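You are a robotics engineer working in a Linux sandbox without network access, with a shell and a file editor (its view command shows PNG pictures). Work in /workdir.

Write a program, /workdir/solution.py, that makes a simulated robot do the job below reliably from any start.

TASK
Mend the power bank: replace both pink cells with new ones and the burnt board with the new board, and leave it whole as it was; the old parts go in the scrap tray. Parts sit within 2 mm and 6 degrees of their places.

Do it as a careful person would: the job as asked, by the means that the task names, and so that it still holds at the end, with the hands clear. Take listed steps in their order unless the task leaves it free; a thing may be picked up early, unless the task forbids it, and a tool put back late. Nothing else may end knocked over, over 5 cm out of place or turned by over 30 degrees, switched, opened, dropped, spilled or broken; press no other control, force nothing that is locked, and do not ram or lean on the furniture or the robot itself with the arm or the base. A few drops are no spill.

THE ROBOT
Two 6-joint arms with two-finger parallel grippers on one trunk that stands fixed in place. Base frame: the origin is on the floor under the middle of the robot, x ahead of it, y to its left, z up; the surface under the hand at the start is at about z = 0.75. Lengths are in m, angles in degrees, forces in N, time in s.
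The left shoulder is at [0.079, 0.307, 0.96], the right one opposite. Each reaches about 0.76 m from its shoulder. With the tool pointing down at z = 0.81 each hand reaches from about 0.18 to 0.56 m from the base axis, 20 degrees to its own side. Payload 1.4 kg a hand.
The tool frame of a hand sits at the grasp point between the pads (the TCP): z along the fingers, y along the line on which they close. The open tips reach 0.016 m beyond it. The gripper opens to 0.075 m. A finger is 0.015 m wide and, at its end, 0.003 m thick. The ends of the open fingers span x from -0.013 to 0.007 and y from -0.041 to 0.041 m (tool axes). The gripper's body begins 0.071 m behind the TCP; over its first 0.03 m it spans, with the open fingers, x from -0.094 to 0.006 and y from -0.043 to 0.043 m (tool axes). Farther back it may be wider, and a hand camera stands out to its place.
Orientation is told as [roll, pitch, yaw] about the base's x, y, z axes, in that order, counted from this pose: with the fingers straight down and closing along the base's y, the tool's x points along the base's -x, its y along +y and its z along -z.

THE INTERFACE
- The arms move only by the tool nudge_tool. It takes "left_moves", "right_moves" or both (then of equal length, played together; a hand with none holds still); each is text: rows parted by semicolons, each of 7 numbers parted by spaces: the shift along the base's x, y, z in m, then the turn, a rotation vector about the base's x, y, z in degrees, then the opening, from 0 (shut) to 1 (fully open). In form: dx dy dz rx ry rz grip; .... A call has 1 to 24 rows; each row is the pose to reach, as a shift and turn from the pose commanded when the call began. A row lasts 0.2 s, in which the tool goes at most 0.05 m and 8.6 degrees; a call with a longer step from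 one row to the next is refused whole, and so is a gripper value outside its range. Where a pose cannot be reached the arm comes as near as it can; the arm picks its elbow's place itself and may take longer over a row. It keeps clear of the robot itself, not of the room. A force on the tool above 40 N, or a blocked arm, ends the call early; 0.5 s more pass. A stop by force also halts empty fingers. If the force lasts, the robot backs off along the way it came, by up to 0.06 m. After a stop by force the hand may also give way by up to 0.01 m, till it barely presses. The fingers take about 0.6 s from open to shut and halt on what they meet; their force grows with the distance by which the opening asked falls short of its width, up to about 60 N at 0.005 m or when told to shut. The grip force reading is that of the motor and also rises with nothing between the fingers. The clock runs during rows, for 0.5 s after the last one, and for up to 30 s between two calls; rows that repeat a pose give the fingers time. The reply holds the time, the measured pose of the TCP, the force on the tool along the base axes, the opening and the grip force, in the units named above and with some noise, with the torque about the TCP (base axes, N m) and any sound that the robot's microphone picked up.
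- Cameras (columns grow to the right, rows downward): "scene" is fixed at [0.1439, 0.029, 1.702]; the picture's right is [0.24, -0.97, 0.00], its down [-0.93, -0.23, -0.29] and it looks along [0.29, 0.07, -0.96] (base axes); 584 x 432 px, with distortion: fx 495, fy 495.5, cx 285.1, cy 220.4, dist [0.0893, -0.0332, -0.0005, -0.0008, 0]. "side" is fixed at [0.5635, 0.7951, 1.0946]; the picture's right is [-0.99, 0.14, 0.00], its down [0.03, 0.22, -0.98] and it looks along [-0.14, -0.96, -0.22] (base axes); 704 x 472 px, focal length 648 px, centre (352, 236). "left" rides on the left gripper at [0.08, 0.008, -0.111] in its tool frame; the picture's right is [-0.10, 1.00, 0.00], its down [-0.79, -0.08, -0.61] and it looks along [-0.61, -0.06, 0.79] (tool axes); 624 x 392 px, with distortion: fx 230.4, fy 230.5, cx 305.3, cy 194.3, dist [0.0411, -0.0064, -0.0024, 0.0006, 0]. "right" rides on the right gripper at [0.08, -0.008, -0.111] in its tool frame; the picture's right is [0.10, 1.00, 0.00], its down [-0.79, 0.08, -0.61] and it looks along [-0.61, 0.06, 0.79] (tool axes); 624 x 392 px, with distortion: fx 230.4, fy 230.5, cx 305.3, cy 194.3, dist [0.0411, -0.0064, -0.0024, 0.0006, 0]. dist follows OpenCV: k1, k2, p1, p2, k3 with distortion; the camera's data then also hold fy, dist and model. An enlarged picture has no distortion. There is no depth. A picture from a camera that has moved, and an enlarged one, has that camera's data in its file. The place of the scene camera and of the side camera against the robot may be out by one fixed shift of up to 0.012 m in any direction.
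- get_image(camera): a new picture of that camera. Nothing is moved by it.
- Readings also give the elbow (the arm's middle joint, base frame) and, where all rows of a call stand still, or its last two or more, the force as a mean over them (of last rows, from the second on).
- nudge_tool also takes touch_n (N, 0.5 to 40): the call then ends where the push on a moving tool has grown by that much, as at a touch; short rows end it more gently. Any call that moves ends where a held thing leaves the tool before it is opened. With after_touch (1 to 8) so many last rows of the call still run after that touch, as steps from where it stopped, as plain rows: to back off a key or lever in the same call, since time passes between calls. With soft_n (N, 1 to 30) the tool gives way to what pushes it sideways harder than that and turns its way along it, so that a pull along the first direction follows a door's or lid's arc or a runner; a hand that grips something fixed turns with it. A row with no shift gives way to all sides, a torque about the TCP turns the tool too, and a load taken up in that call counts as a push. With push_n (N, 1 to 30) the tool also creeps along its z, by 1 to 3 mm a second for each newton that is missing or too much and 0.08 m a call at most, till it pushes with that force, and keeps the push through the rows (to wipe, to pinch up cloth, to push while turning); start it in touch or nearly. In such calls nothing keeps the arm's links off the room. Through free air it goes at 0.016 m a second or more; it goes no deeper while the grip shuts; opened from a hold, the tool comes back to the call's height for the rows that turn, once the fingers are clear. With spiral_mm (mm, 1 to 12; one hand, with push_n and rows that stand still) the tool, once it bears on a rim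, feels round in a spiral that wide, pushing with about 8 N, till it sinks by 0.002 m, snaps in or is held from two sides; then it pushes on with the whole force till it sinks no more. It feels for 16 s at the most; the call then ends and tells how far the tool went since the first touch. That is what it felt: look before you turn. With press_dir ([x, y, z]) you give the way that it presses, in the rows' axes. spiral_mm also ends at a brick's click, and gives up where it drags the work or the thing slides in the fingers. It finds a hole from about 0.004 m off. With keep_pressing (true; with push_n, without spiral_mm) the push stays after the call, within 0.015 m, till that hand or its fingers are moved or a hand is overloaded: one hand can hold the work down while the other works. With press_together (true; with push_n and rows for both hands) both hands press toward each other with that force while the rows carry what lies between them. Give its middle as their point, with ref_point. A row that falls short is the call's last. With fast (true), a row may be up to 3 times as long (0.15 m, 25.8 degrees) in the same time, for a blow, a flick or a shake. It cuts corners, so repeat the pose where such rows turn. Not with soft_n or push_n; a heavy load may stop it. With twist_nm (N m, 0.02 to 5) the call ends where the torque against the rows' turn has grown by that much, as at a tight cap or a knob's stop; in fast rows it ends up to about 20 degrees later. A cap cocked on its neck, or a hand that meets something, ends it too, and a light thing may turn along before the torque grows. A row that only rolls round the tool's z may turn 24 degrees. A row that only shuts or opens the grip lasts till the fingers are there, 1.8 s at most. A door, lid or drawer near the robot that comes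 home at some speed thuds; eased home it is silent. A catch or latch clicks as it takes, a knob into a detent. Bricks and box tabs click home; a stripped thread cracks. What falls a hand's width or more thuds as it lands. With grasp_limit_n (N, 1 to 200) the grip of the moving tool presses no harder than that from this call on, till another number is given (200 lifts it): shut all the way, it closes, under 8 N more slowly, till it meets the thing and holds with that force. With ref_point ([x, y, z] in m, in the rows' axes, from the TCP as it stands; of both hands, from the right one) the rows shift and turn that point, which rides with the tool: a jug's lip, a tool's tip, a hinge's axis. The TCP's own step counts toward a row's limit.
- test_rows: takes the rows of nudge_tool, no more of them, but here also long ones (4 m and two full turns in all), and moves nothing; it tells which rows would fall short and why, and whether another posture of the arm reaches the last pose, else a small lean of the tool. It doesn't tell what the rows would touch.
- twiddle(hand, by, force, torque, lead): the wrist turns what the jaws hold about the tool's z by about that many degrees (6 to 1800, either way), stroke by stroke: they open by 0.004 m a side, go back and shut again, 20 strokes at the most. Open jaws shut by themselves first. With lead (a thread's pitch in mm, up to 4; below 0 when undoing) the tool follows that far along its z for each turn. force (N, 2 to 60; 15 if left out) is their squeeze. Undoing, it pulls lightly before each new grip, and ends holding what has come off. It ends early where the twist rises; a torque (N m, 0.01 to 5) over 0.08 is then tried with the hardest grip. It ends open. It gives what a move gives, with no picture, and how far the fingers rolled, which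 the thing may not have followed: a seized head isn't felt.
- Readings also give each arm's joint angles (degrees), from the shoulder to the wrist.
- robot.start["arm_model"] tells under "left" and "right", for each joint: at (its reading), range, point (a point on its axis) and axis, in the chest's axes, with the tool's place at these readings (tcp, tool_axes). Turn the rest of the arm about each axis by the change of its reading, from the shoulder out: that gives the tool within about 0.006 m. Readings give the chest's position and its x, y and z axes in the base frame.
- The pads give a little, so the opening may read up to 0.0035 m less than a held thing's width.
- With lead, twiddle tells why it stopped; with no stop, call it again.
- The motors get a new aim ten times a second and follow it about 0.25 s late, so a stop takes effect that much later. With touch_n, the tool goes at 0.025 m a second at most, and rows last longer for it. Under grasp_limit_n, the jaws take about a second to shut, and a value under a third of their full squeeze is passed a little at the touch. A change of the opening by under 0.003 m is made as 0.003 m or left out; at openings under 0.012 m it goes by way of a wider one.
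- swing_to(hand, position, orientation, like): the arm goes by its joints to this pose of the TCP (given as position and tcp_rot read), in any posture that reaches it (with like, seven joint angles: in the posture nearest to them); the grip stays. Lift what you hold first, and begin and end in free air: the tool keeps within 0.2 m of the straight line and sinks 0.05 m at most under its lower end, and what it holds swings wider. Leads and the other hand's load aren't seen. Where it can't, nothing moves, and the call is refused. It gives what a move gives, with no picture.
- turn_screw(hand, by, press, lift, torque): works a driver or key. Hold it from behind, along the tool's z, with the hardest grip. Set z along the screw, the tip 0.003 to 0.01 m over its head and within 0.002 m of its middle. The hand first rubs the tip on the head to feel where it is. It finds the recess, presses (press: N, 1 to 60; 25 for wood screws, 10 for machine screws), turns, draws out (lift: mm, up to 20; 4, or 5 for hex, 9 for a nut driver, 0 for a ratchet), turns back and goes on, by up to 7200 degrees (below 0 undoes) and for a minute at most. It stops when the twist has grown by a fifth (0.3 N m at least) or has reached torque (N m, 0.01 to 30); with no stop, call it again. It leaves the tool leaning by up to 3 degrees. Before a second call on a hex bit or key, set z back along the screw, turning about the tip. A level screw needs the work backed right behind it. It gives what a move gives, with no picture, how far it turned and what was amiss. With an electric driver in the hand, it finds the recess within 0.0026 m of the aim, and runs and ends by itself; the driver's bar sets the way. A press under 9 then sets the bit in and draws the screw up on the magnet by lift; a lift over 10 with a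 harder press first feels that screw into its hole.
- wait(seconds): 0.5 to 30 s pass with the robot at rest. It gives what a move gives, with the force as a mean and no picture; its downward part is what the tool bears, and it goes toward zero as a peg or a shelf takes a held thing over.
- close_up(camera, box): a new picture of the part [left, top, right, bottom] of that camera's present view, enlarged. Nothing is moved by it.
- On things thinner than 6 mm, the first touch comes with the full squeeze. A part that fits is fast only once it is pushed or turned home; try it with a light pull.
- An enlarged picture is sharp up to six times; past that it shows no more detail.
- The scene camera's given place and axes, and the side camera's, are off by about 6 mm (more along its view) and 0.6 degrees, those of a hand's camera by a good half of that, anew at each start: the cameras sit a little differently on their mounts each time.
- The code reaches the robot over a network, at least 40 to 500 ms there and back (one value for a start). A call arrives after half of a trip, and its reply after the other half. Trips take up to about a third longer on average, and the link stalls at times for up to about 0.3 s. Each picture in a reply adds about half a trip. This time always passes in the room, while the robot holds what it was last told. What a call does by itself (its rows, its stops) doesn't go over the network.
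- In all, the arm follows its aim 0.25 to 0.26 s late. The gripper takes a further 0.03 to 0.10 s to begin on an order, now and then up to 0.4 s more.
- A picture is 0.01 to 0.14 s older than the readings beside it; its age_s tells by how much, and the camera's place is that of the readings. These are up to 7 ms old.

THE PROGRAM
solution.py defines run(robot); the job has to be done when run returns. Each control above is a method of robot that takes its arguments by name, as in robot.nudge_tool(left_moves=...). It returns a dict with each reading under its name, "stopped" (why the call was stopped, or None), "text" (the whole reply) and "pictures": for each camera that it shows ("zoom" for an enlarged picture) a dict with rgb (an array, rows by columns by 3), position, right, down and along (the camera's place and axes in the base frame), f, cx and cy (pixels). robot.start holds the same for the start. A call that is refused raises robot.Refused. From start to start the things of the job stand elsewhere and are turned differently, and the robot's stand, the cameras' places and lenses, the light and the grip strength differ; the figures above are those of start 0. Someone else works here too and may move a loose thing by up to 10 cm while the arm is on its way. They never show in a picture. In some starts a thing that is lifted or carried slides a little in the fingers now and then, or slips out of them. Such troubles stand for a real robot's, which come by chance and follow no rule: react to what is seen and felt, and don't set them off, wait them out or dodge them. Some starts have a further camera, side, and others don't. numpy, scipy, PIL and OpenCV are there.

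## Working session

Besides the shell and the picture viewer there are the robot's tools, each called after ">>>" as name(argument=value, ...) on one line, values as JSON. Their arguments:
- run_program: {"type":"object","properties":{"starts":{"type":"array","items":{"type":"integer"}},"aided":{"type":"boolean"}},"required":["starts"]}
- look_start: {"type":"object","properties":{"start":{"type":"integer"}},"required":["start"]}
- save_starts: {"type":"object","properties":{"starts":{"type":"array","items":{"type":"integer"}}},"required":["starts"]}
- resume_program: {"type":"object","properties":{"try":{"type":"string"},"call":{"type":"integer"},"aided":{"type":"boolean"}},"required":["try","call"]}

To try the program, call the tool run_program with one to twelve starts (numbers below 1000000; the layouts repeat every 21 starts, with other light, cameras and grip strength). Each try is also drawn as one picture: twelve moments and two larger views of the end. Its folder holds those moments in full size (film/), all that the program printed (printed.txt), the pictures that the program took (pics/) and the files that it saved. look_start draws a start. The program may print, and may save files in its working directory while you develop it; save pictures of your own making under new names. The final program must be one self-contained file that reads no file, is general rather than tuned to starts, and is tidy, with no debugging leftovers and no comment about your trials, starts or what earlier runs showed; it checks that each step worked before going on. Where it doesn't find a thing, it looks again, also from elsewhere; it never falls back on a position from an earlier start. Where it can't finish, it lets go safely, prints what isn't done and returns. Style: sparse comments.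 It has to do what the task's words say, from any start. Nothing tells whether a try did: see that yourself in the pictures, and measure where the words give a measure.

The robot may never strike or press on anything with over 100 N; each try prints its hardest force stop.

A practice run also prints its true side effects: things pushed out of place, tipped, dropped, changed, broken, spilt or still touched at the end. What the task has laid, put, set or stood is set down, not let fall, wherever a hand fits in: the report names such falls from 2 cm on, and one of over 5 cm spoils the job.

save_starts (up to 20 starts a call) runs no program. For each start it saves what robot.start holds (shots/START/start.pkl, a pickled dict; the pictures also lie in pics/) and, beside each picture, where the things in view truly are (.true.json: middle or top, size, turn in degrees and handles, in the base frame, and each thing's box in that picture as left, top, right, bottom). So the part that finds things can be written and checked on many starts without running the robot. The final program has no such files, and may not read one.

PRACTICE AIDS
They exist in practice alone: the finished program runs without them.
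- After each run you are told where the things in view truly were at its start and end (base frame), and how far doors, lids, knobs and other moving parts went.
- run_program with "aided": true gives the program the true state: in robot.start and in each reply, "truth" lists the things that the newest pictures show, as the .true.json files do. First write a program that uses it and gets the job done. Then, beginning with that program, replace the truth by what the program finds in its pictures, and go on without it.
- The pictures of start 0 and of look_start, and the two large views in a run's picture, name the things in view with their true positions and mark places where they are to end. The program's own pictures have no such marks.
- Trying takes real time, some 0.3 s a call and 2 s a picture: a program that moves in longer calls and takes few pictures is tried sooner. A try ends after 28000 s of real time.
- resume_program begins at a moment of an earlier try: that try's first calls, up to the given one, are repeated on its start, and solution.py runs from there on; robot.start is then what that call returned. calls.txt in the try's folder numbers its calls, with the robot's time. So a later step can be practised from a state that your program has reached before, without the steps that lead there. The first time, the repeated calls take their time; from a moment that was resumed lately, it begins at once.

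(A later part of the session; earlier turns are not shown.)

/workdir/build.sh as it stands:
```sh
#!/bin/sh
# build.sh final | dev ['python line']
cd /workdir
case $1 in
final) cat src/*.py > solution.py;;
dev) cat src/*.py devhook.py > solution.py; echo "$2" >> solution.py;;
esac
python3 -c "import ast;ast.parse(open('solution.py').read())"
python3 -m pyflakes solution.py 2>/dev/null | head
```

```bash
cd /workdir && mkdir -p snap/068 && cp src/*.py snap/068/ && cat devhook.py | head -150; cat lg sm ctx; rm -f runs/04*/s*.pkl runs/05*/s*.pkl runs/060*/s*.pkl; df -h . | tail -1; ./build.sh dev 'DEV["keep"]=1'
```

```text
# ======== DEV ONLY
import pickle, os, time, sys, io, traceback
np.set_printoptions(precision=1, suppress=True, linewidth=170)
S6 = np.array([1e3] * 3 + [1 / DEG] * 3)
DEV = {"n": 0, "calls": 0, "pics": 0, "log": None, "t0": time.time()}
def L(*a):
    if DEV["log"] is None: DEV["log"] = open("log.txt", "w", 1)
    DEV["log"].write(" ".join(" ".join(str(x).split()) if isinstance(x, np.ndarray) else str(x) for x in a) + "\n")
def dev_draw(view, shape, T, hid):
    im = (255 * (np.clip(view.rgb[:, :, ::-1], 0, 255) / 255) ** .65).astype(np.uint8).copy()
    rows = shape.outline(view, T, hid)
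    if len(rows):
        n, found, clear = find_edges(view, T, rows, 2.5)
        u = view.project(apply(T, rows[:, :3])); miss = np.abs((n * (found - u)).sum(1))
        for a, m, c in zip(u, miss, clear):
            cv2.circle(im, tuple(int(v) for v in np.round(a * 8)), 8, (0, 255, 0) if m < 1.3 and c > .3 else (255, 0, 255), -1, cv2.LINE_AA, 3)
    return im
class Pick(pickle.Pickler):
    def persistent_id(self, o):
        if o is DEV.get("robot"): return "robot"
        if isinstance(o, type) and globals().get(o.__name__) is o and o.__module__ == __name__: return o.__name__
        if isinstance(o, Shape):
            for k, v in globals().items():
                if v is o: return k
class Unpick(pickle.Unpickler):
    def persistent_load(self, k): return DEV.get("robot") if k == "robot" else globals()[k]
def dump(o, f):
    with open(f, "wb") as h: Pick(h).dump(o)
def undump(f): return Unpick(open(f, "rb")).load()
_fit = fit
def fit(view, shape, T, prior, hidden_by=(), reach=3 * MM, swing=3.0, depth=0.0):
    r = _fit(view, shape, T, prior, hidden_by, reach, swing, depth)
    if not DEV.get("robot"): return r
    DEV["n"] += 1
    fr = sys._getframe(1)
    if fr.f_code.co_name.startswith("<"): fr = fr.f_back
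    if fr.f_back.f_code.co_name == "measure_held": fr = fr.f_back
    th = fr.f_locals.get("thing"); name = fr.f_code.co_name.replace("measure_", "").replace("measure", "m") + ":" + (th.name if th else "")
    im = dev_draw(view, shape, r.T, hidden_by)
    cv2.putText(im, "%d %s %.2f" % (DEV["n"], name, r.merit), (3, 14), 0, .5, (0, 255, 255))
    cv2.imwrite("f%04d.jpg" % DEV["n"], im, [1, 80])
    L("    f%d" % DEV["n"], view.camera[0], name, "%.2f" % r.merit, r.count, (gap(r.T, T) * S6).round(1))
    if DEV.get("keep"):
        v = copy.copy(view); v.smooth = {}; v.rgb = cv2.imencode(".png", view.rgb.astype(np.uint8))[1]
        dump(dict(name=name, v=v, T0=T, T=r.T, prior=prior, reach=reach, swing=swing, h=list(hidden_by), shape=th and th.shape,
                  seats=[(t.shape, t.seat) for t in DEV["job"].sight.things if t.seat]), "f%04d.pkl" % DEV["n"])
    return r
_fade = Estimate.fade
def fade(self, key, keep, sigma):
    if DEV.get("robot") and sys._getframe(1).f_code.co_name == "learn": L("    surprise", getattr(key, "name", key), sigma * (S6 if isinstance(key, Thing) else 1)) if not (isinstance(key, tuple) and key[1] == "foot") else 0
    _fade(self, key, keep, sigma)
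Estimate.fade = fade
_call = Link.call
def call(self, name, **a):
    r = _call(self, name, **a); DEV["calls"] += 1; DEV["pics"] += name in ("close_up", "get_image")
    if r.get("truth"):
        DEV["truth"] = r["truth"]; was = DEV.setdefault("was", {}); names = [t["name"] for t in r["truth"]]
        for t in r["truth"]:
            n = t["name"]
            if "centre" in t and not any(w in n for w in ("cell", "board", "power bank lid", "pick", "scrap tray top")) and names.count(n) == 1 and n != "scrap tray":
                if n in was and norm(np.subtract(t["centre"], was[n][0])) > (0.006 if "case" in n else 0.004) and not DEV["job"].case.arm:
                    L("  MOVED", n, (np.subtract(t["centre"], was[n][0]) * 1e3).round(), "c%d-%d" % (was[n][1], DEV["calls"]))
                was[n] = t["centre"], DEV["calls"]
    known = ("stops so far", "clock", "left_", "right_", "chest", "left joints", "right joints")
    extra = [l for l in r.get("text", "").splitlines() if not l.startswith(known)] if name not in ("close_up", "get_image") else []
    if name == "wait": L("    wait")
    if extra or r.get("stopped"): L("  >> c%d" % DEV["calls"], name, r.get("stopped") or "", *[e[:150] for e in extra if not e.startswith("stopped")])
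    return r
Link.call = call
_book = Job.book_scrap
def book(self, part): _book(self, part); L("  booked", part.name, part.base is self.tray, part.base and (part.offset[:3, 3] * 1e3).round(), "err", true_of(part) and true_of(self.tray) and ((self.sight.where(part) - self.sight.where(self.tray))[:2, 3] - np.subtract(true_of(part)["centre"], true_of(self.tray)["centre"])[:2]) * 1e3)
Job.book_scrap = book
def true(name): return [t for t in DEV.get("truth") or [] if t["name"] == name]
NAMES = {"power bank": "power bank case", "lid": "white power bank lid", "cell clip": "yellow cell clip", "new cell": "new green cell", "scrap tray": "red scrap tray"}
def true_of(th):
    p = DEV["job"].sight.where(th)[:3, 3]; ts = true(NAMES.get(th.name, th.name))
    return min(ts, key=lambda t: norm(p - t["centre"])) if ts else None
def true_off(th, seat):
    c, t = true_of(DEV["job"].case), true_of(th)
    if not (c and t): return ""
    mid = (th.shape.low + th.shape.high) / 2 * (0, 0, 1)
    return "TRUE %s yaw %d tilt %d" % (((apply(inv(flat(*c["centre"][:2], TABLE, c["yaw"])), t["centre"]) - apply(SEATS[seat], mid)) * 1e3).round(0), wrap(t["yaw"] - c["yaw"]), t["tilt"])
def say(x):
    if isinstance(x, Thing): return x.name
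    if isinstance(x, Arm): return x.hand
    if isinstance(x, Leg): return "[%s cost %.1f %s tilt %.0f roll %s %s %s %.0f]" % (x.arm.hand, x.cost, "AB"[int(x.grasp[0, 0] > 0)], np.degrees(np.arcsin(x.grasp[0, 2] * np.sign(x.grasp[0, 0]))), "" if x.roll is None else "%.0f/%.0f" % (np.degrees(np.arctan2(x.roll[2, 1], x.roll[2, 2])), yaw_of(x.roll)), "last" if x.last else "mat", (x.target[:2, 3] * 1e3).round(), yaw_of(x.target))
    if isinstance(x, np.ndarray) and x.shape == (4, 4): return "%s %.0f" % ((x[:2, 3] * 1e3).round(), yaw_of(x))
    return x if isinstance(x, str) else ""
def logged(cls, name):
    f = getattr(cls, name)
    def g(self, *a, **k):
        if DEV.get("robot") and name != "carry": L("%s c%d" % (name.upper(), DEV["calls"]), *map(say, a))
        try: return f(self, *a, **k)
        except Trouble as e:
            if not getattr(e, "told", 0): L("  !! c%d" % DEV["calls"], e); e.told = 1
            raise
    setattr(cls, name, g)
for n in ("carry", "find", "pick_up", "pull_out", "hold_case", "set_down", "put_in", "recover", "push_again", "lay_aside", "inspect_tray", "trace"):
    if hasattr(Job, n): logged(Job, n)
def load_off(arm):
    s = DEV["job"].sight; th = arm.load
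    if not th: return ""
    seat = min(SEATS, key=lambda k: norm(gap(s.where(s.case) @ SEATS[k], s.where(th))[:3]) + (th.kind not in k))
    g = gap(inv(s.where(s.case)) @ s.where(th), SEATS[seat]) * S6
    return g if norm(g[:3]) < 30 else "z %.1f" % ((s.where(th)[2, 3] - TABLE) * 1e3)
_press = Arm.press
def press(self, n):
    z = self.T; a = load_off(self); _press(self, n)
    if n > 2: L("  press %.0f" % n, a, "->", load_off(self) if self.load and self.load.kind != "case" else gap(self.T, z) * S6, "over %.0f" % (overshoot(self.hand, self.joints, self.aim) * 1e3))
Arm.press = press
_creep = Arm.creep
def creep(self, T, *a):
    _creep(self, T, *a)
    if sys._getframe(1).f_code.co_name == "close_on": L("    fine", gap(self.T, T)[:3] * 1e3, "F %.1f" % self.force[2])
Arm.creep = creep
_grip = Arm.grip
def grip(self, o): _grip(self, o); L("  grip %.0f -> %.1f" % (o, self.width))
Arm.grip = grip
_play = Arm.play
def play(self, aims):
    d = DEV.get("drop")
    if d and d["arm"] is self and self.opening == 0 and self.width > 10:
        ks = [k for k, q in enumerate(aims) if fk(self.hand, q)[2, 3] > d["z"]]
        if "frac" in d: ks = [int(d["frac"] * len(aims))] if sys._getframe(2).f_code.co_name == "go" and len(aims) > 4 else []
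        if ks:
            DEV["drop"] = None; _play(self, aims[:ks[0] + 1]); load, self.load = self.load, None
            L("  ** DROP at %.0f" % ((self.T[2, 3] - d["z0"]) * 1e3))
            for o in (self.width + 5, 0): self.opening = o; _play(self, [self.aim] * 3)
            self.load = load; self.settle()
            raise Trouble("the %s slipped (sabotage)" % d["name"])
    _play(self, aims)
Arm.play = play
_close = Job.close_on
def close_on(self, arm, thing, leg):
    r = _close(self, arm, thing, leg); DEV["drop"] = None
    if DEV.get("sabotage"):
        rng = DEV.setdefault("rng", np.random.default_rng(int(abs(self.home[0, 3] if self.home is not None else arm.T[0, 3]) * 1e6)))
        key = id(thing), bool(thing.seat)
        if thing.kind != "case" and key not in DEV.setdefault("dropped", set()) and rng.uniform() < DEV["sabotage"]:
            DEV["dropped"].add(key); z = fk(arm.hand, arm.aim)[2, 3]
            DEV["drop"] = dict(arm=arm, name=thing.name, z0=arm.T[2, 3], z=z + (rng.uniform(0.025, 0.04) if thing.seat else rng.uniform(0.012, 0.029)))
            if rng.uniform() < DEV.get("midair", 0): DEV["drop"]["frac"] = rng.uniform(0.15, 0.99)
    return r
Job.close_on = close_on
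_descend = Job.descend
def descend(self, arm, goal, *a, **k):
    r = _descend(self, arm, goal, *a, **k); G = goal(); e = gap(arm.T, G) * S6; R = turn(2, yaw_of(G @ DOWN))[:3, :3]
    L("  down", np.r_[e[:3] @ R, e[3:] @ R], "q", arm.joints.round(0), "F", arm.force); return r
#!/bin/sh
# lg run [from] [n] : log without fits
grep -v "^    f[0-9]\|^    wait" runs/$1/log.txt | tail -n +${2:-1} | head -${3:-40} | cut -c1-190
#!/bin/sh
# sm runprefix : troubles per run
for d in $(ls -d runs/$1_start* | sort -t t -k3 -n); do echo "== $d: $(grep -c '^P[IU][CL]' $d/log.txt) picks, $(grep -c 'TRUE' $d/log.txt) puts"; grep -n '!!\|Traceback\|Error\|^FIND\|^PUSH_AG\|^LAY' $d/log.txt | head -${2:-8} | cut -c1-130; done
#!/bin/sh
# ctx run [before] [after]: lines round each trouble
grep -v "^    wait" runs/$1/log.txt | grep -B${2:-8} -A${3:-0} '!!' | cut -c1-140
/dev/vda        252G   27G   55G  34% /
```

>>> run_program(starts=[182,183,184,185,186,187,189,190,191,192,193,194], aided=true)

```text
start 182: the program ran to its end; ended at 886 s after 640 calls; force stops 0; side effects: none; picture: runs/068_start182/film.png
truly, at the start (base frame, m): power bank case middle [0.486, -0.126, 0.763], turned -108.0 degrees; new board middle [0.356, 0.023, 0.766], turned -88.0 degrees; new green cell middle [0.253, -0.158, 0.759], turned -65.0 degrees; new green cell middle [0.32, -0.054, 0.759], turned 174.0 degrees; white power bank lid middle [0.49, -0.112, 0.768], turned -108.0 degrees; burnt board middle [0.501, -0.077, 0.763], turned -108.0 degrees; scrap tray top [0.305, -0.265, 0.754], turned -90.0 degrees; white spares tray middle [0.343, 0.062, 0.756], turned -88.0 degrees; red scrap tray middle [0.305, -0.265, 0.765], turned -90.0 degrees; warmer switch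 middle [0.487, 0.014, 0.783], slid to -0.0 (shut 0.0, open 0.016); blue bottle cap middle [0.538, -0.421, 1.061], turned -50.0 degrees; large water bottle middle [0.538, -0.421, 0.907], turned -50.0 degrees; screen warmer middle [0.57, 0.08, 0.785], turned -90.0 degrees; blue opening pick middle [0.488, 0.235, 0.75], turned -81.0 degrees; white glue spreader middle [0.65, -0.16, 0.753], turned -82.0 degrees; clear beaker middle [0.495, 0.355, 0.853], turned -90.0 degrees
truly, at the end (base frame, m): power bank case middle [0.476, -0.133, 0.763], turned -108.0 degrees; new board middle [0.492, -0.084, 0.763], turned -109.0 degrees; new green cell middle [0.492, -0.138, 0.763], turned -108.0 degrees; new green cell middle [0.461, -0.128, 0.763], turned -108.0 degrees; white power bank lid middle [0.48, -0.119, 0.768], turned -107.0 degrees; pink cell middle [0.276, -0.271, 0.763], turned -90.0 degrees; pink cell middle [0.311, -0.277, 0.763], turned -90.0 degrees; burnt board middle [0.345, -0.268, 0.758], turned 180.0 degrees; scrap tray top [0.306, -0.267, 0.754], turned -90.0 degrees; blue bottle cap middle [0.538, -0.421, 1.061], turned -50.0 degrees; clear beaker middle [0.495, 0.355, 0.853], turned -90.0 degrees; antistatic brush middle [0.418, 0.449, 0.804], turned -86.0 degrees; large water bottle middle [0.538, -0.421, 0.907], turned -50.0 degrees; red scrap tray middle [0.306, -0.267, 0.765], turned -90.0 degrees; water-damaged green board middle [0.505, 0.495, 0.802], turned -86.0 degrees; kitchen scale tare button middle [0.444, 0.595, 0.819], slid to -0.0 (shut 0.0, open 0.002)
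truly, parts that move: warmer switch slides from 0 (shut) to 16 (open) mm: -0 at the start, -0 to -0 on the way, -0 at the end; kitchen scale tare button slides from 0 (shut) to 2 (open) mm: -0 at the start, -0 to -0 on the way, -0 at the end; bath start key slides from 0 (shut) to 2 (open) mm: -0 at the start, -0 to -0 on the way, -0 at the end
The power bank is mended.
troubles 0 calls 640 pics 170 real 792 cpu 105

start 183: the program ran to its end; ended at 878 s after 584 calls; force stops 0; side effects: none; picture: runs/068_start183/film.png
truly, at the start (base frame, m): power bank case middle [0.342, 0.027, 0.763], turned -131.0 degrees; new board middle [0.427, 0.14, 0.766], turned -89.0 degrees; new green cell middle [0.505, -0.012, 0.759], turned -37.0 degrees; new green cell middle [0.282, 0.271, 0.759], turned -120.0 degrees; white power bank lid middle [0.351, 0.037, 0.768], turned -131.0 degrees; burnt board middle [0.376, 0.065, 0.763], turned -131.0 degrees; scrap tray top [0.355, -0.115, 0.754], turned -90.0 degrees; red scrap tray middle [0.355, -0.115, 0.765], turned -90.0 degrees; white spares tray middle [0.414, 0.18, 0.756], turned -89.0 degrees; large water bottle middle [0.588, -0.271, 0.907], turned -50.0 degrees; warmer switch middle [0.537, 0.164, 0.783], slid to -0.0 (shut 0.0, open 0.016)
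truly, at the end (base frame, m): power bank case middle [0.344, 0.027, 0.763], turned -130.0 degrees; new board middle [0.377, 0.066, 0.763], turned -131.0 degrees; new green cell middle [0.332, 0.037, 0.763], turned -130.0 degrees; new green cell middle [0.357, 0.016, 0.763], turned -130.0 degrees; white power bank lid middle [0.353, 0.038, 0.768], turned -130.0 degrees; pink cell middle [0.388, -0.122, 0.763], turned -75.0 degrees; pink cell middle [0.329, -0.122, 0.763], turned -75.0 degrees; burnt board middle [0.367, -0.119, 0.758], turned 15.0 degrees; scrap tray top [0.358, -0.118, 0.754], turned -90.0 degrees; blue bottle cap middle [0.588, -0.271, 1.061], turned -50.0 degrees; large water bottle middle [0.588, -0.271, 0.907], turned -50.0 degrees; clear beaker middle [0.545, 0.505, 0.853], turned -90.0 degrees; white spares tray middle [0.414, 0.18, 0.756], turned -89.0 degrees; red scrap tray middle [0.358, -0.118, 0.765], turned -90.0 degrees; antistatic brush middle [0.468, 0.599, 0.804], turned -86.0 degrees
truly, parts that move: warmer switch slides from 0 (shut) to 16 (open) mm: -0 at the start, -0 to -0 on the way, -0 at the end
The power bank is mended.
troubles 0 calls 584 pics 156 real 778 cpu 103

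start 184: the program ran to its end; ended at 878 s after 623 calls; force stops 0; side effects: none; picture: runs/068_start184/film.png
truly, at the start (base frame, m): power bank case middle [0.328, -0.071, 0.763], turned -116.0 degrees; new board middle [0.369, 0.133, 0.766], turned -92.0 degrees; new green cell middle [0.465, 0.132, 0.759], turned 110.0 degrees; new green cell middle [0.226, 0.059, 0.759], turned 35.0 degrees; white power bank lid middle [0.334, -0.058, 0.768], turned -116.0 degrees; burnt board middle [0.35, -0.025, 0.763], turned -116.0 degrees; scrap tray top [0.305, -0.215, 0.754], turned -90.0 degrees; large water bottle middle [0.538, -0.371, 0.907], turned -50.0 degrees; blue bottle cap middle [0.538, -0.371, 1.061], turned -50.0 degrees; red scrap tray middle [0.305, -0.215, 0.765], turned -90.0 degrees; white spares tray middle [0.358, 0.174, 0.756], turned -92.0 degrees; warmer switch middle [0.487, 0.064, 0.783], slid to 0.0 (shut 0.0, open 0.016); screen warmer middle [0.57, 0.13, 0.785], turned -90.0 degrees; blue opening pick middle [0.489, 0.285, 0.75], turned -81.0 degrees; white glue spreader middle [0.65, -0.111, 0.753], turned -82.0 degrees; clear swing hood middle [0.741, -0.422, 0.943], turned to -0.0 degrees (shut 0.0, open 72.0)
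truly, at the end (base frame, m): power bank case middle [0.327, -0.07, 0.763], turned -118.0 degrees; new board middle [0.351, -0.025, 0.763], turned -118.0 degrees; new green cell middle [0.342, -0.077, 0.763], turned -118.0 degrees; new green cell middle [0.313, -0.062, 0.763], turned -118.0 degrees; white power bank lid middle [0.334, -0.058, 0.768], turned -118.0 degrees; pink cell middle [0.277, -0.223, 0.763], turned -90.0 degrees; pink cell middle [0.317, -0.221, 0.763], turned -89.0 degrees; burnt board middle [0.345, -0.218, 0.758], turned 180.0 degrees; scrap tray top [0.306, -0.217, 0.754], turned -90.0 degrees; blue bottle cap middle [0.538, -0.371, 1.061], turned -50.0 degrees; large water bottle middle [0.538, -0.371, 0.907], turned -50.0 degrees; clear beaker middle [0.495, 0.405, 0.853], turned -90.0 degrees; red scrap tray middle [0.306, -0.217, 0.765], turned -90.0 degrees; white spares tray middle [0.358, 0.174, 0.756], turned -92.0 degrees; blue opening pick middle [0.489, 0.285, 0.75], turned -81.0 degrees
truly, parts that move: warmer switch slides from 0 (shut) to 16 (open) mm: 0 at the start, 0 to 0 on the way, 0 at the end; clear swing hood turns from 0 (shut) to 72 (open) degrees: -0 at the start, -0 to -0 on the way, -0 at the end
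Setback: the lid is not to be seen
The power bank is mended.
troubles 1 calls 623 pics 165 real 790 cpu 111

start 185: the program ran to its end; ended at 1000 s after 657 calls; force stops 0; side effects: none; picture: runs/068_start185/film.png
truly, at the start (base frame, m): power bank case middle [0.55, 0.118, 0.763], turned -47.0 degrees; new board middle [0.489, 0.03, 0.766], turned -45.0 degrees; new green cell middle [0.342, 0.031, 0.759], turned -42.0 degrees; new green cell middle [0.675, 0.042, 0.759], turned -68.0 degrees; white power bank lid middle [0.541, 0.128, 0.768], turned -47.0 degrees; burnt board middle [0.516, 0.155, 0.763], turned -47.0 degrees; scrap tray top [0.638, -0.13, 0.754], turned -57.0 degrees; clear beaker middle [0.382, 0.389, 0.853], turned -45.0 degrees; antistatic brush middle [0.26, 0.401, 0.804], turned -41.0 degrees; blue opening pick middle [0.462, 0.3, 0.75], turned -36.0 degrees; blue opening pick middle [0.49, 0.329, 0.75], turned -55.0 degrees; grey tool pot middle [0.467, 0.453, 0.84], turned -45.0 degrees; white spares tray middle [0.453, 0.05, 0.756], turned -45.0 degrees; blue opening pick middle [0.518, 0.357, 0.75], turned -50.0 degrees; water-damaged green board middle [0.289, 0.495, 0.802], turned -41.0 degrees; bath start key middle [0.428, 0.533, 0.85], slid to -0.0 (shut 0.0, open 0.002)
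truly, at the end (base frame, m): power bank case middle [0.539, 0.128, 0.763], turned -47.0 degrees; new board middle [0.504, 0.166, 0.763], turned -47.0 degrees; new green cell middle [0.551, 0.14, 0.763], turned -47.0 degrees; new green cell middle [0.527, 0.117, 0.763], turned -47.0 degrees; white power bank lid middle [0.53, 0.139, 0.768], turned -47.0 degrees; pink cell middle [0.655, -0.102, 0.763], turned 32.0 degrees; pink cell middle [0.671, -0.143, 0.763], turned 33.0 degrees; burnt board middle [0.617, -0.145, 0.758], turned 33.0 degrees; scrap tray top [0.641, -0.129, 0.754], turned -58.0 degrees; clear beaker middle [0.382, 0.389, 0.853], turned -45.0 degrees; antistatic brush middle [0.26, 0.401, 0.804], turned -41.0 degrees; water-damaged green board middle [0.289, 0.495, 0.802], turned -41.0 degrees; kitchen scale tare button middle [0.176, 0.523, 0.819], slid to -0.0 (shut 0.0, open 0.002); grey tool pot middle [0.467, 0.453, 0.84], turned -45.0 degrees; bath start key middle [0.428, 0.533, 0.85], slid to -0.0 (shut 0.0, open 0.002); bath lid middle [0.465, 0.607, 0.915], turned to -0.0 degrees (shut 0.0, open 105.0)
truly, parts that move: bath start key slides from 0 (shut) to 2 (open) mm: -0 at the start, -0 to -0 on the way, -0 at the end; bath lid turns from 0 (shut) to 105 (open) degrees: -0 at the start, -0 to -0 on the way, -0 at the end; kitchen scale tare button slides from 0 (shut) to 2 (open) mm: -0 at the start, -0 to -0 on the way, -0 at the end; warmer switch slides from 0 (shut) to 16 (open) mm: -0 at the start, -0 to -0 on the way, -0 at the end
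Setback: the right arm was stopped: out of reach
The power bank is mended.
troubles 1 calls 657 pics 185 real 834 cpu 107

start 186: the program ran to its end; ended at 898 s after 527 calls; force stops 0; side effects: none; picture: runs/068_start186/film.png
truly, at the start (base frame, m): power bank case middle [0.378, 0.004, 0.763], turned -54.0 degrees; new board middle [0.367, 0.125, 0.766], turned -90.0 degrees; new green cell middle [0.464, 0.232, 0.759], turned -93.0 degrees; new green cell middle [0.276, 0.294, 0.759], turned -132.0 degrees; white power bank lid middle [0.37, 0.016, 0.768], turned -54.0 degrees; scrap tray top [0.355, -0.165, 0.754], turned -90.0 degrees; white spares tray middle [0.355, 0.165, 0.756], turned -90.0 degrees; red scrap tray middle [0.355, -0.165, 0.765], turned -90.0 degrees; warmer switch middle [0.537, 0.114, 0.783], slid to -0.0 (shut 0.0, open 0.016); large water bottle middle [0.588, -0.321, 0.907], turned -50.0 degrees; screen warmer middle [0.62, 0.18, 0.785], turned -90.0 degrees; blue opening pick middle [0.539, 0.335, 0.75], turned -81.0 degrees; blue opening pick middle [0.579, 0.336, 0.75], turned -100.0 degrees; clear beaker middle [0.545, 0.455, 0.853], turned -90.0 degrees
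truly, at the end (base frame, m): power bank case middle [0.372, 0.003, 0.763], turned -55.0 degrees; new board middle [0.343, 0.045, 0.763], turned -56.0 degrees; new green cell middle [0.385, 0.012, 0.763], turned -55.0 degrees; new green cell middle [0.358, -0.006, 0.763], turned -55.0 degrees; white power bank lid middle [0.364, 0.014, 0.768], turned -55.0 degrees; pink cell middle [0.351, -0.18, 0.763], turned -90.0 degrees; pink cell middle [0.316, -0.173, 0.763], turned -89.0 degrees; burnt board middle [0.396, -0.168, 0.758], turned 0.0 degrees; scrap tray top [0.356, -0.167, 0.754], turned -90.0 degrees; large water bottle middle [0.588, -0.321, 0.907], turned -50.0 degrees; red scrap tray middle [0.356, -0.167, 0.765], turned -90.0 degrees; clear beaker middle [0.545, 0.455, 0.853], turned -90.0 degrees; white spares tray middle [0.355, 0.165, 0.756], turned -90.0 degrees; antistatic brush middle [0.468, 0.549, 0.804], turned -86.0 degrees
truly, parts that move: warmer switch slides from 0 (shut) to 16 (open) mm: -0 at the start, -0 to -0 on the way, -0 at the end
The power bank is mended.
troubles 0 calls 527 pics 146 real 734 cpu 92

start 187: the program ran to its end; ended at 927 s after 654 calls; force stops 0; side effects: none; picture: runs/068_start187/film.png
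truly, at the start (base frame, m): power bank case middle [0.45, -0.155, 0.763], turned -103.0 degrees; new board middle [0.282, 0.0, 0.766], turned -115.0 degrees; new green cell middle [0.338, -0.097, 0.759], turned 164.0 degrees; new green cell middle [0.302, 0.243, 0.759], turned -30.0 degrees; white power bank lid middle [0.453, -0.141, 0.768], turned -103.0 degrees; burnt board middle [0.461, -0.105, 0.763], turned -103.0 degrees; scrap tray top [0.305, -0.215, 0.754], turned -90.0 degrees; red scrap tray middle [0.305, -0.215, 0.765], turned -90.0 degrees; white spares tray middle [0.289, 0.041, 0.756], turned -115.0 degrees; large water bottle middle [0.538, -0.371, 0.907], turned -50.0 degrees; blue bottle cap middle [0.538, -0.371, 1.061], turned -50.0 degrees; warmer switch middle [0.487, 0.064, 0.783], slid to -0.0 (shut 0.0, open 0.016); screen warmer middle [0.57, 0.13, 0.785], turned -90.0 degrees; blue opening pick middle [0.489, 0.285, 0.75], turned -81.0 degrees; white glue spreader middle [0.65, -0.111, 0.753], turned -82.0 degrees; blue opening pick middle [0.529, 0.286, 0.75], turned -100.0 degrees
truly, at the end (base frame, m): power bank case middle [0.45, -0.151, 0.763], turned -104.0 degrees; new board middle [0.462, -0.101, 0.763], turned -103.0 degrees; new green cell middle [0.465, -0.155, 0.763], turned -104.0 degrees; new green cell middle [0.434, -0.147, 0.763], turned -104.0 degrees; white power bank lid middle [0.453, -0.137, 0.768], turned -104.0 degrees; pink cell middle [0.277, -0.222, 0.763], turned -90.0 degrees; pink cell middle [0.317, -0.223, 0.763], turned -90.0 degrees; burnt board middle [0.344, -0.215, 0.758], turned -180.0 degrees; scrap tray top [0.306, -0.217, 0.754], turned -90.0 degrees; blue bottle cap middle [0.538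, -0.371, 1.061], turned -50.0 degrees; large water bottle middle [0.538, -0.371, 0.907], turned -50.0 degrees; clear beaker middle [0.495, 0.405, 0.853], turned -90.0 degrees; antistatic brush middle [0.418, 0.499, 0.804], turned -86.0 degrees; red scrap tray middle [0.306, -0.217, 0.765], turned -90.0 degrees; blue opening pick middle [0.489, 0.285, 0.75], turned -81.0 degrees; grey tool pot middle [0.6, 0.39, 0.84], turned -90.0 degrees
truly, parts that move: warmer switch slides from 0 (shut) to 16 (open) mm: -0 at the start, -0 to -0 on the way, -0 at the end
The power bank is mended.
troubles 0 calls 654 pics 177 real 808 cpu 108

start 189: the program ran to its end; ended at 1168 s after 737 calls; force stops 0; side effects: none; picture: runs/068_start189/film.png
truly, at the start (base frame, m): power bank case middle [0.455, -0.157, 0.763], turned -107.0 degrees; new board middle [0.521, 0.118, 0.766], turned -146.0 degrees; new green cell middle [0.629, 0.052, 0.759], turned 116.0 degrees; new green cell middle [0.519, -0.003, 0.759], turned 127.0 degrees; white power bank lid middle [0.46, -0.144, 0.768], turned -107.0 degrees; burnt board middle [0.471, -0.108, 0.763], turned -107.0 degrees; scrap tray top [0.368, -0.04, 0.754], turned -66.0 degrees; blue bottle cap middle [0.366, -0.395, 1.061], turned -95.0 degrees; large water bottle middle [0.366, -0.395, 0.907], turned -95.0 degrees; red scrap tray middle [0.368, -0.04, 0.765], turned -66.0 degrees; white spares tray middle [0.547, 0.15, 0.756], turned -146.0 degrees; warmer switch middle [0.637, -0.052, 0.783], slid to -0.0 (shut 0.0, open 0.016); clear swing hood middle [0.473, -0.575, 0.943], turned to -0.0 degrees (shut 0.0, open 72.0)
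truly, at the end (base frame, m): power bank case middle [0.462, -0.165, 0.763], turned -107.0 degrees; new board middle [0.477, -0.117, 0.763], turned -107.0 degrees; new green cell middle [0.446, -0.161, 0.763], turned -107.0 degrees; new green cell middle [0.478, -0.17, 0.763], turned -107.0 degrees; yellow cell clip middle [0.462, -0.165, 0.767], turned -107.0 degrees; white power bank lid middle [0.466, -0.152, 0.768], turned -107.0 degrees; pink cell middle [0.346, -0.055, 0.763], turned -66.0 degrees; pink cell middle [0.408, -0.028, 0.763], turned -66.0 degrees; burnt board middle [0.384, -0.036, 0.758], turned 24.0 degrees; scrap tray top [0.369, -0.04, 0.754], turned -66.0 degrees; blue bottle cap middle [0.366, -0.395, 1.061], turned -95.0 degrees; large water bottle middle [0.366, -0.395, 0.907], turned -95.0 degrees; clear swing hood middle [0.473, -0.575, 0.943], turned to -0.0 degrees (shut 0.0, open 72.0); blue swing-hood box middle [0.482, -0.583, 0.912], turned -135.0 degrees; tall black gift box lid middle [0.563, -0.543, 0.946], turned -135.0 degrees; white lotion bottle cap middle [0.482, -0.68, 1.048], turned -108.0 degrees
truly, parts that move: warmer switch slides from 0 (shut) to 16 (open) mm: -0 at the start, -0 to -0 on the way, -0 at the end; clear swing hood turns from 0 (shut) to 72 (open) degrees: -0 at the start, -0 to -0 on the way, -0 at the end
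Setback: the left arm was stopped: out of reach
Setback: the left arm was stopped: out of reach
The power bank is mended.
troubles 2 calls 737 pics 189 real 919 cpu 125

start 190: the program ran to its end; ended at 813 s after 567 calls; force stops 0; side effects: none; picture: runs/068_start190/film.png
truly, at the start (base frame, m): power bank case middle [0.493, 0.057, 0.763], turned -110.0 degrees; new board middle [0.467, 0.175, 0.766], turned -90.0 degrees; new green cell middle [0.404, -0.022, 0.759], turned -117.0 degrees; new green cell middle [0.518, 0.341, 0.759], turned -25.0 degrees; white power bank lid middle [0.498, 0.07, 0.768], turned -110.0 degrees; burnt board middle [0.511, 0.105, 0.763], turned -110.0 degrees; scrap tray top [0.517, -0.083, 0.754], turned 92.0 degrees; white spares tray middle [0.455, 0.215, 0.756], turned -90.0 degrees; red scrap tray middle [0.517, -0.083, 0.765], turned 92.0 degrees; warmer switch middle [0.637, 0.164, 0.783], slid to -0.0 (shut 0.0, open 0.016); blue opening pick middle [0.639, 0.385, 0.75], turned -81.0 degrees; large water bottle middle [0.688, -0.271, 0.907], turned -50.0 degrees; blue bottle cap middle [0.688, -0.271, 1.061], turned -50.0 degrees; screen warmer middle [0.72, 0.23, 0.785], turned -90.0 degrees; blue opening pick middle [0.679, 0.386, 0.75], turned -100.0 degrees; clear beaker middle [0.645, 0.505, 0.853], turned -90.0 degrees
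truly, at the end (base frame, m): power bank case middle [0.494, 0.061, 0.763], turned -110.0 degrees; new board middle [0.511, 0.109, 0.763], turned -110.0 degrees; new green cell middle [0.509, 0.055, 0.763], turned -110.0 degrees; new green cell middle [0.478, 0.066, 0.763], turned -111.0 degrees; white power bank lid middle [0.498, 0.074, 0.768], turned -110.0 degrees; pink cell middle [0.488, -0.089, 0.763], turned -88.0 degrees; pink cell middle [0.523, -0.091, 0.763], turned -88.0 degrees; burnt board middle [0.56, -0.095, 0.758], turned -13.0 degrees; scrap tray top [0.517, -0.083, 0.754], turned 92.0 degrees; white spares tray middle [0.455, 0.215, 0.756], turned -90.0 degrees; blue bottle cap middle [0.688, -0.271, 1.061], turned -50.0 degrees
truly, parts that move: warmer switch slides from 0 (shut) to 16 (open) mm: -0 at the start, -0 to -0 on the way, -0 at the end
The power bank is mended.
troubles 0 calls 567 pics 152 real 686 cpu 88

start 191: the program ran to its end; ended at 772 s after 541 calls; force stops 0; side effects: none; picture: runs/068_start191/film.png
truly, at the start (base frame, m): power bank case middle [0.376, -0.005, 0.763], turned -123.0 degrees; new board middle [0.374, 0.157, 0.766], turned -112.0 degrees; new green cell middle [0.463, 0.18, 0.759], turned -121.0 degrees; new green cell middle [0.494, 0.058, 0.759], turned -37.0 degrees; white power bank lid middle [0.384, 0.006, 0.768], turned -123.0 degrees; burnt board middle [0.404, 0.037, 0.763], turned -123.0 degrees; scrap tray top [0.355, -0.165, 0.754], turned -90.0 degrees; red scrap tray middle [0.355, -0.165, 0.765], turned -90.0 degrees; white spares tray middle [0.377, 0.198, 0.756], turned -112.0 degrees; warmer switch middle [0.537, 0.114, 0.783], slid to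 -0.0 (shut 0.0, open 0.016); blue bottle cap middle [0.588, -0.321, 1.061], turned -50.0 degrees; large water bottle middle [0.588, -0.321, 0.907], turned -50.0 degrees; screen warmer middle [0.62, 0.18, 0.785], turned -90.0 degrees; blue opening pick middle [0.539, 0.335, 0.75], turned -81.0 degrees
truly, at the end (base frame, m): power bank case middle [0.385, 0.007, 0.763], turned -123.0 degrees; new board middle [0.413, 0.05, 0.763], turned -123.0 degrees; new green cell middle [0.371, 0.016, 0.763], turned -123.0 degrees; new green cell middle [0.399, -0.002, 0.763], turned -122.0 degrees; white power bank lid middle [0.393, 0.019, 0.768], turned -123.0 degrees; pink cell middle [0.353, -0.184, 0.763], turned -90.0 degrees; pink cell middle [0.392, -0.176, 0.763], turned -90.0 degrees; burnt board middle [0.327, -0.165, 0.758], turned -14.0 degrees; scrap tray top [0.357, -0.17, 0.754], turned -90.0 degrees; large water bottle middle [0.588, -0.321, 0.907], turned -50.0 degrees; clear beaker middle [0.545, 0.455, 0.853], turned -90.0 degrees; white spares tray middle [0.377, 0.198, 0.756], turned -112.0 degrees; red scrap tray middle [0.357, -0.17, 0.765], turned -90.0 degrees; antistatic brush middle [0.468, 0.549, 0.804], turned -86.0 degrees
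truly, parts that move: warmer switch slides from 0 (shut) to 16 (open) mm: -0 at the start, -0 to -0 on the way, -0 at the end
The power bank is mended.
troubles 0 calls 541 pics 147 real 686 cpu 89

start 192: the program ran to its end; ended at 784 s after 550 calls; force stops 0; side effects: none; picture: runs/068_start192/film.png
truly, at the start (base frame, m): power bank case middle [0.305, 0.038, 0.763], turned -100.0 degrees; new board middle [0.377, 0.202, 0.766], turned -112.0 degrees; new green cell middle [0.367, 0.317, 0.763], turned 39.0 degrees; new green cell middle [0.452, 0.077, 0.759], turned -78.0 degrees; white power bank lid middle [0.308, 0.051, 0.768], turned -100.0 degrees; burnt board middle [0.314, 0.088, 0.763], turned -100.0 degrees; scrap tray top [0.305, -0.115, 0.754], turned -90.0 degrees; red scrap tray middle [0.305, -0.115, 0.765], turned -90.0 degrees; white spares tray middle [0.381, 0.244, 0.756], turned -112.0 degrees; warmer switch middle [0.487, 0.164, 0.783], slid to -0.0 (shut 0.0, open 0.016); large water bottle middle [0.538, -0.271, 0.907], turned -50.0 degrees; blue bottle cap middle [0.538, -0.271, 1.061], turned -50.0 degrees; screen warmer middle [0.57, 0.23, 0.785], turned -90.0 degrees; blue opening pick middle [0.489, 0.385, 0.75], turned -81.0 degrees; blue opening pick middle [0.529, 0.386, 0.75], turned -100.0 degrees; white glue spreader middle [0.65, -0.011, 0.753], turned -82.0 degrees
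truly, at the end (base frame, m): power bank case middle [0.31, 0.043, 0.763], turned -104.0 degrees; new board middle [0.323, 0.092, 0.763], turned -103.0 degrees; new green cell middle [0.326, 0.039, 0.763], turned -104.0 degrees; new green cell middle [0.294, 0.047, 0.763], turned -104.0 degrees; white power bank lid middle [0.314, 0.056, 0.768], turned -103.0 degrees; pink cell middle [0.278, -0.124, 0.763], turned -90.0 degrees; pink cell middle [0.318, -0.125, 0.763], turned -90.0 degrees; burnt board middle [0.346, -0.119, 0.758], turned 1.0 degrees; scrap tray top [0.307, -0.119, 0.754], turned -90.0 degrees; blue bottle cap middle [0.538, -0.271, 1.061], turned -50.0 degrees; large water bottle middle [0.538, -0.271, 0.907], turned -50.0 degrees; clear beaker middle [0.495, 0.505, 0.853], turned -90.0 degrees; white spares tray middle [0.381, 0.244, 0.756], turned -112.0 degrees; antistatic brush middle [0.418, 0.599, 0.804], turned -86.0 degrees; red scrap tray middle [0.307, -0.119, 0.765], turned -90.0 degrees; blue opening pick middle [0.489, 0.385, 0.75], turned -81.0 degrees
truly, parts that move: warmer switch slides from 0 (shut) to 16 (open) mm: -0 at the start, -0 to -0 on the way, -0 at the end
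The power bank is mended.
troubles 0 calls 550 pics 146 real 686 cpu 90

start 193: the program ran to its end; ended at 998 s after 667 calls; force stops 0; side effects: none; picture: runs/068_start193/film.png
truly, at the start (base frame, m): power bank case middle [0.473, -0.01, 0.763], turned -79.0 degrees; new board middle [0.477, 0.147, 0.766], turned -85.0 degrees; new green cell middle [0.387, 0.316, 0.759], turned 132.0 degrees; new green cell middle [0.4, 0.153, 0.763], turned 162.0 degrees; white power bank lid middle [0.47, 0.004, 0.768], turned -79.0 degrees; burnt board middle [0.464, 0.04, 0.763], turned -79.0 degrees; scrap tray top [0.612, -0.086, 0.754], turned -46.0 degrees; white spares tray middle [0.462, 0.185, 0.756], turned -85.0 degrees; red scrap tray middle [0.612, -0.086, 0.765], turned -46.0 degrees; warmer switch middle [0.637, 0.114, 0.783], slid to -0.0 (shut 0.0, open 0.016); large water bottle middle [0.688, -0.321, 0.907], turned -50.0 degrees; blue bottle cap middle [0.688, -0.321, 1.061], turned -50.0 degrees; blue opening pick middle [0.638, 0.335, 0.75], turned -81.0 degrees; screen warmer middle [0.72, 0.18, 0.785], turned -90.0 degrees
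truly, at the end (base frame, m): power bank case middle [0.456, -0.013, 0.763], turned -81.0 degrees; new board middle [0.448, 0.038, 0.763], turned -81.0 degrees; new green cell middle [0.44, -0.015, 0.763], turned -81.0 degrees; new green cell middle [0.472, -0.01, 0.763], turned -81.0 degrees; white power bank lid middle [0.454, 0.001, 0.768], turned -80.0 degrees; pink cell middle [0.6, -0.077, 0.763], turned 44.0 degrees; pink cell middle [0.617, -0.107, 0.763], turned 44.0 degrees; burnt board middle [0.652, -0.063, 0.758], turned 29.0 degrees; scrap tray top [0.614, -0.085, 0.754], turned -46.0 degrees; blue bottle cap middle [0.688, -0.321, 1.061], turned -50.0 degrees; white spares tray middle [0.462, 0.185, 0.756], turned -85.0 degrees
truly, parts that move: warmer switch slides from 0 (shut) to 16 (open) mm: -0 at the start, -0 to -0 on the way, -0 at the end
The power bank is mended.
troubles 0 calls 667 pics 176 real 831 cpu 105

start 194: the program ran to its end; ended at 1217 s after 757 calls; force stops 0; side effects: none; picture: runs/068_start194/film.png
truly, at the start (base frame, m): power bank case middle [0.444, -0.125, 0.763], turned 178.0 degrees; new board middle [0.527, 0.183, 0.766], turned -131.0 degrees; new green cell middle [0.582, 0.08, 0.759], turned 164.0 degrees; new green cell middle [0.632, 0.134, 0.759], turned -23.0 degrees; white power bank lid middle [0.458, -0.125, 0.768], turned 178.0 degrees; burnt board middle [0.494, -0.127, 0.763], turned 178.0 degrees; scrap tray top [0.392, 0.08, 0.754], turned -154.0 degrees; large water bottle middle [0.366, -0.325, 0.907], turned -95.0 degrees; blue bottle cap middle [0.366, -0.325, 1.061], turned -95.0 degrees; red scrap tray middle [0.392, 0.08, 0.765], turned -154.0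 degrees; clear swing hood middle [0.473, -0.505, 0.943], turned to -0.0 degrees (shut 0.0, open 72.0); blue swing-hood box middle [0.482, -0.512, 0.912], turned -135.0 degrees; white spares tray middle [0.544, 0.221, 0.756], turned -131.0 degrees; tall black gift box lid middle [0.563, -0.472, 0.946], turned -135.0 degrees; tall black gift box middle [0.563, -0.472, 0.92], turned -135.0 degrees; white glue spreader middle [0.629, -0.22, 0.753], turned -127.0 degrees
truly, at the end (base frame, m): power bank case middle [0.442, -0.124, 0.763], turned 177.0 degrees; new board middle [0.493, -0.126, 0.763], turned 177.0 degrees; new green cell middle [0.442, -0.14, 0.763], turned 177.0 degrees; new green cell middle [0.443, -0.107, 0.763], turned 178.0 degrees; white power bank lid middle [0.456, -0.124, 0.768], turned 178.0 degrees; pink cell middle [0.407, 0.083, 0.763], turned 26.0 degrees; pink cell middle [0.386, 0.109, 0.763], turned 26.0 degrees; burnt board middle [0.407, 0.053, 0.758], turned 116.0 degrees; scrap tray top [0.393, 0.08, 0.754], turned -154.0 degrees; blue bottle cap middle [0.366, -0.325, 1.061], turned -95.0 degrees; large water bottle middle [0.366, -0.325, 0.907], turned -95.0 degrees; clear swing hood middle [0.473, -0.505, 0.943], turned to -0.0 degrees (shut 0.0, open 72.0); white lotion bottle cap middle [0.482, -0.609, 1.048], turned -108.0 degrees; blue swing-hood box middle [0.482, -0.512, 0.912], turned -135.0 degrees; steel wristwatch middle [0.35, -0.615, 0.899], turned -107.0 degrees; tall black gift box lid middle [0.563, -0.472, 0.946], turned -135.0 degrees
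truly, parts that move: clear swing hood turns from 0 (shut) to 72 (open) degrees: -0 at the start, -0 to -0 on the way, -0 at the end; watch bracelet end turns from 0 (shut) to 100 (open) degrees: -0 at the start, -0 to -0 on the way, -0 at the end; warmer switch slides from 0 (shut) to 16 (open) mm: -0 at the start, -0 to -0 on the way, -0 at the end
The power bank is mended.
troubles 0 calls 757 pics 198 real 974 cpu 131
```

```bash
cd /workdir && ls runs/068_start189 | grep -v '^f0\|^s0'; for r in 184 185 189; do echo "=== $r"; ./ctx 068_start$r 7 3; done; grep -h MOVED runs/068_start*/log.txt | grep -v "power bank case" | head -20
```

```text
calls.txt
film
film.png
log.txt
pics
printed.txt
solution.py
=== 184
    f183 l m:power bank 0.84 608 [-2. -0.6 -0. 0.1 -0. -0.1]
    f184 l m:power bank 0.82 604 [-0.3 -0.5 1. 0.3 -0.1 -0.1]
   TRUE [0. 0. 0.] yaw 0 tilt 0
PICK_UP c577 lid [left cost 0.2 A tilt -25 roll 0/0 last [333. -59.] -118]
  way left cost 0.0 top 83
    f185 l m:lid 0.12 25 [ 8.4 -9.9 3.1 -0.5 -0.3 0.5]
    f186 l m:lid 0.13 30 [17.9 23.6 -1.6 0. 0. 0.2]
  !! c579 the lid is not to be seen
RECOVER c579
FIND c579 lid
    f187 l trial:lid 0.78 213 [-3.5 3.6 -0.1 0.5 -0.2 -0.7]
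=== 185
  way left cost 0.0 top 361
    f73 l m:power bank 0.78 413 [-0.1 0.1 0.5 -0.1 0.4 -0.6]
    f74 l m:power bank 0.79 429 [-0.2 -0.1 -0.4 -0. 0.4 -0. ]
  down [-0.1 -0.3 -0.7 -0.2 0. 0.1] q [ 7. 56. 73. 63. 55. -16.] F [-0.2 -1.1 -2.4]
  press 18  -> [ 1.6 2. -3. 0.6 -0.5 -0. ] over 60
  way right cost 0.0 top 358
  >> c204 nudge_tool  right hand out of reach, approached as far as the arm can: row 5 (row 5: the arm would meet the other arm; short by 0.
  !! c205 the right arm was stopped: out of reach
RECOVER c205
  way left cost 0.0 top 373
TRACE c209 pink cell left cell
=== 189
  way right cost 0.6 top 376
    f121 r m:power bank 0.76 271 [ 0.5 0.3 0.9 0.4 -0.1 0. ]
    f122 r m:power bank 0.72 245 [ 0.1 -0.1 1. 0.5 -0.1 0.1]
  down [-0.1 0.6 -0.9 0.2 0.4 -0.2] q [ 4. 44. 104. 56. 50. -34.] F [-0.3 1.1 -2.1]
  press 23  -> [ 2.4 -2.7 -4.7 -0.4 -0.8 0.4] over 71
  way left cost 0.0 top 356
  >> c436 nudge_tool  left hand out of reach, approached as far as the arm can: row 2 (row 2: the arm would meet the other arm; short by 0.0
  !! c437 the left arm was stopped: out of reach
RECOVER c437
  way right cost 1.1 top 549
TRACE c442 burnt board board
--
  way right cost 0.6 top 376
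    f123 r m:power bank 0.76 275 [ 0.2 -0.4 0.9 0.3 -0.1 -0.2]
    f124 r m:power bank 0.72 252 [-0.1 -0.2 0.6 0.4 -0.1 -0. ]
  down [-0.2 0.9 -0.9 0.2 0. -0.2] q [ 4. 44. 104. 55. 50. -34.] F [-0.4 0.9 -1.9]
  press 23  -> [ 2.5 -2.7 -4.7 -0.6 -0.8 0.2] over 71
  way left cost 0.0 top 356
  >> c457 nudge_tool  left hand out of reach, approached as far as the arm can: row 2 (row 2: the arm would meet the other arm; short by 0.0
  !! c458 the left arm was stopped: out of reach
RECOVER c458
  way right cost 1.2 top 545
TRACE c463 burnt board board
```

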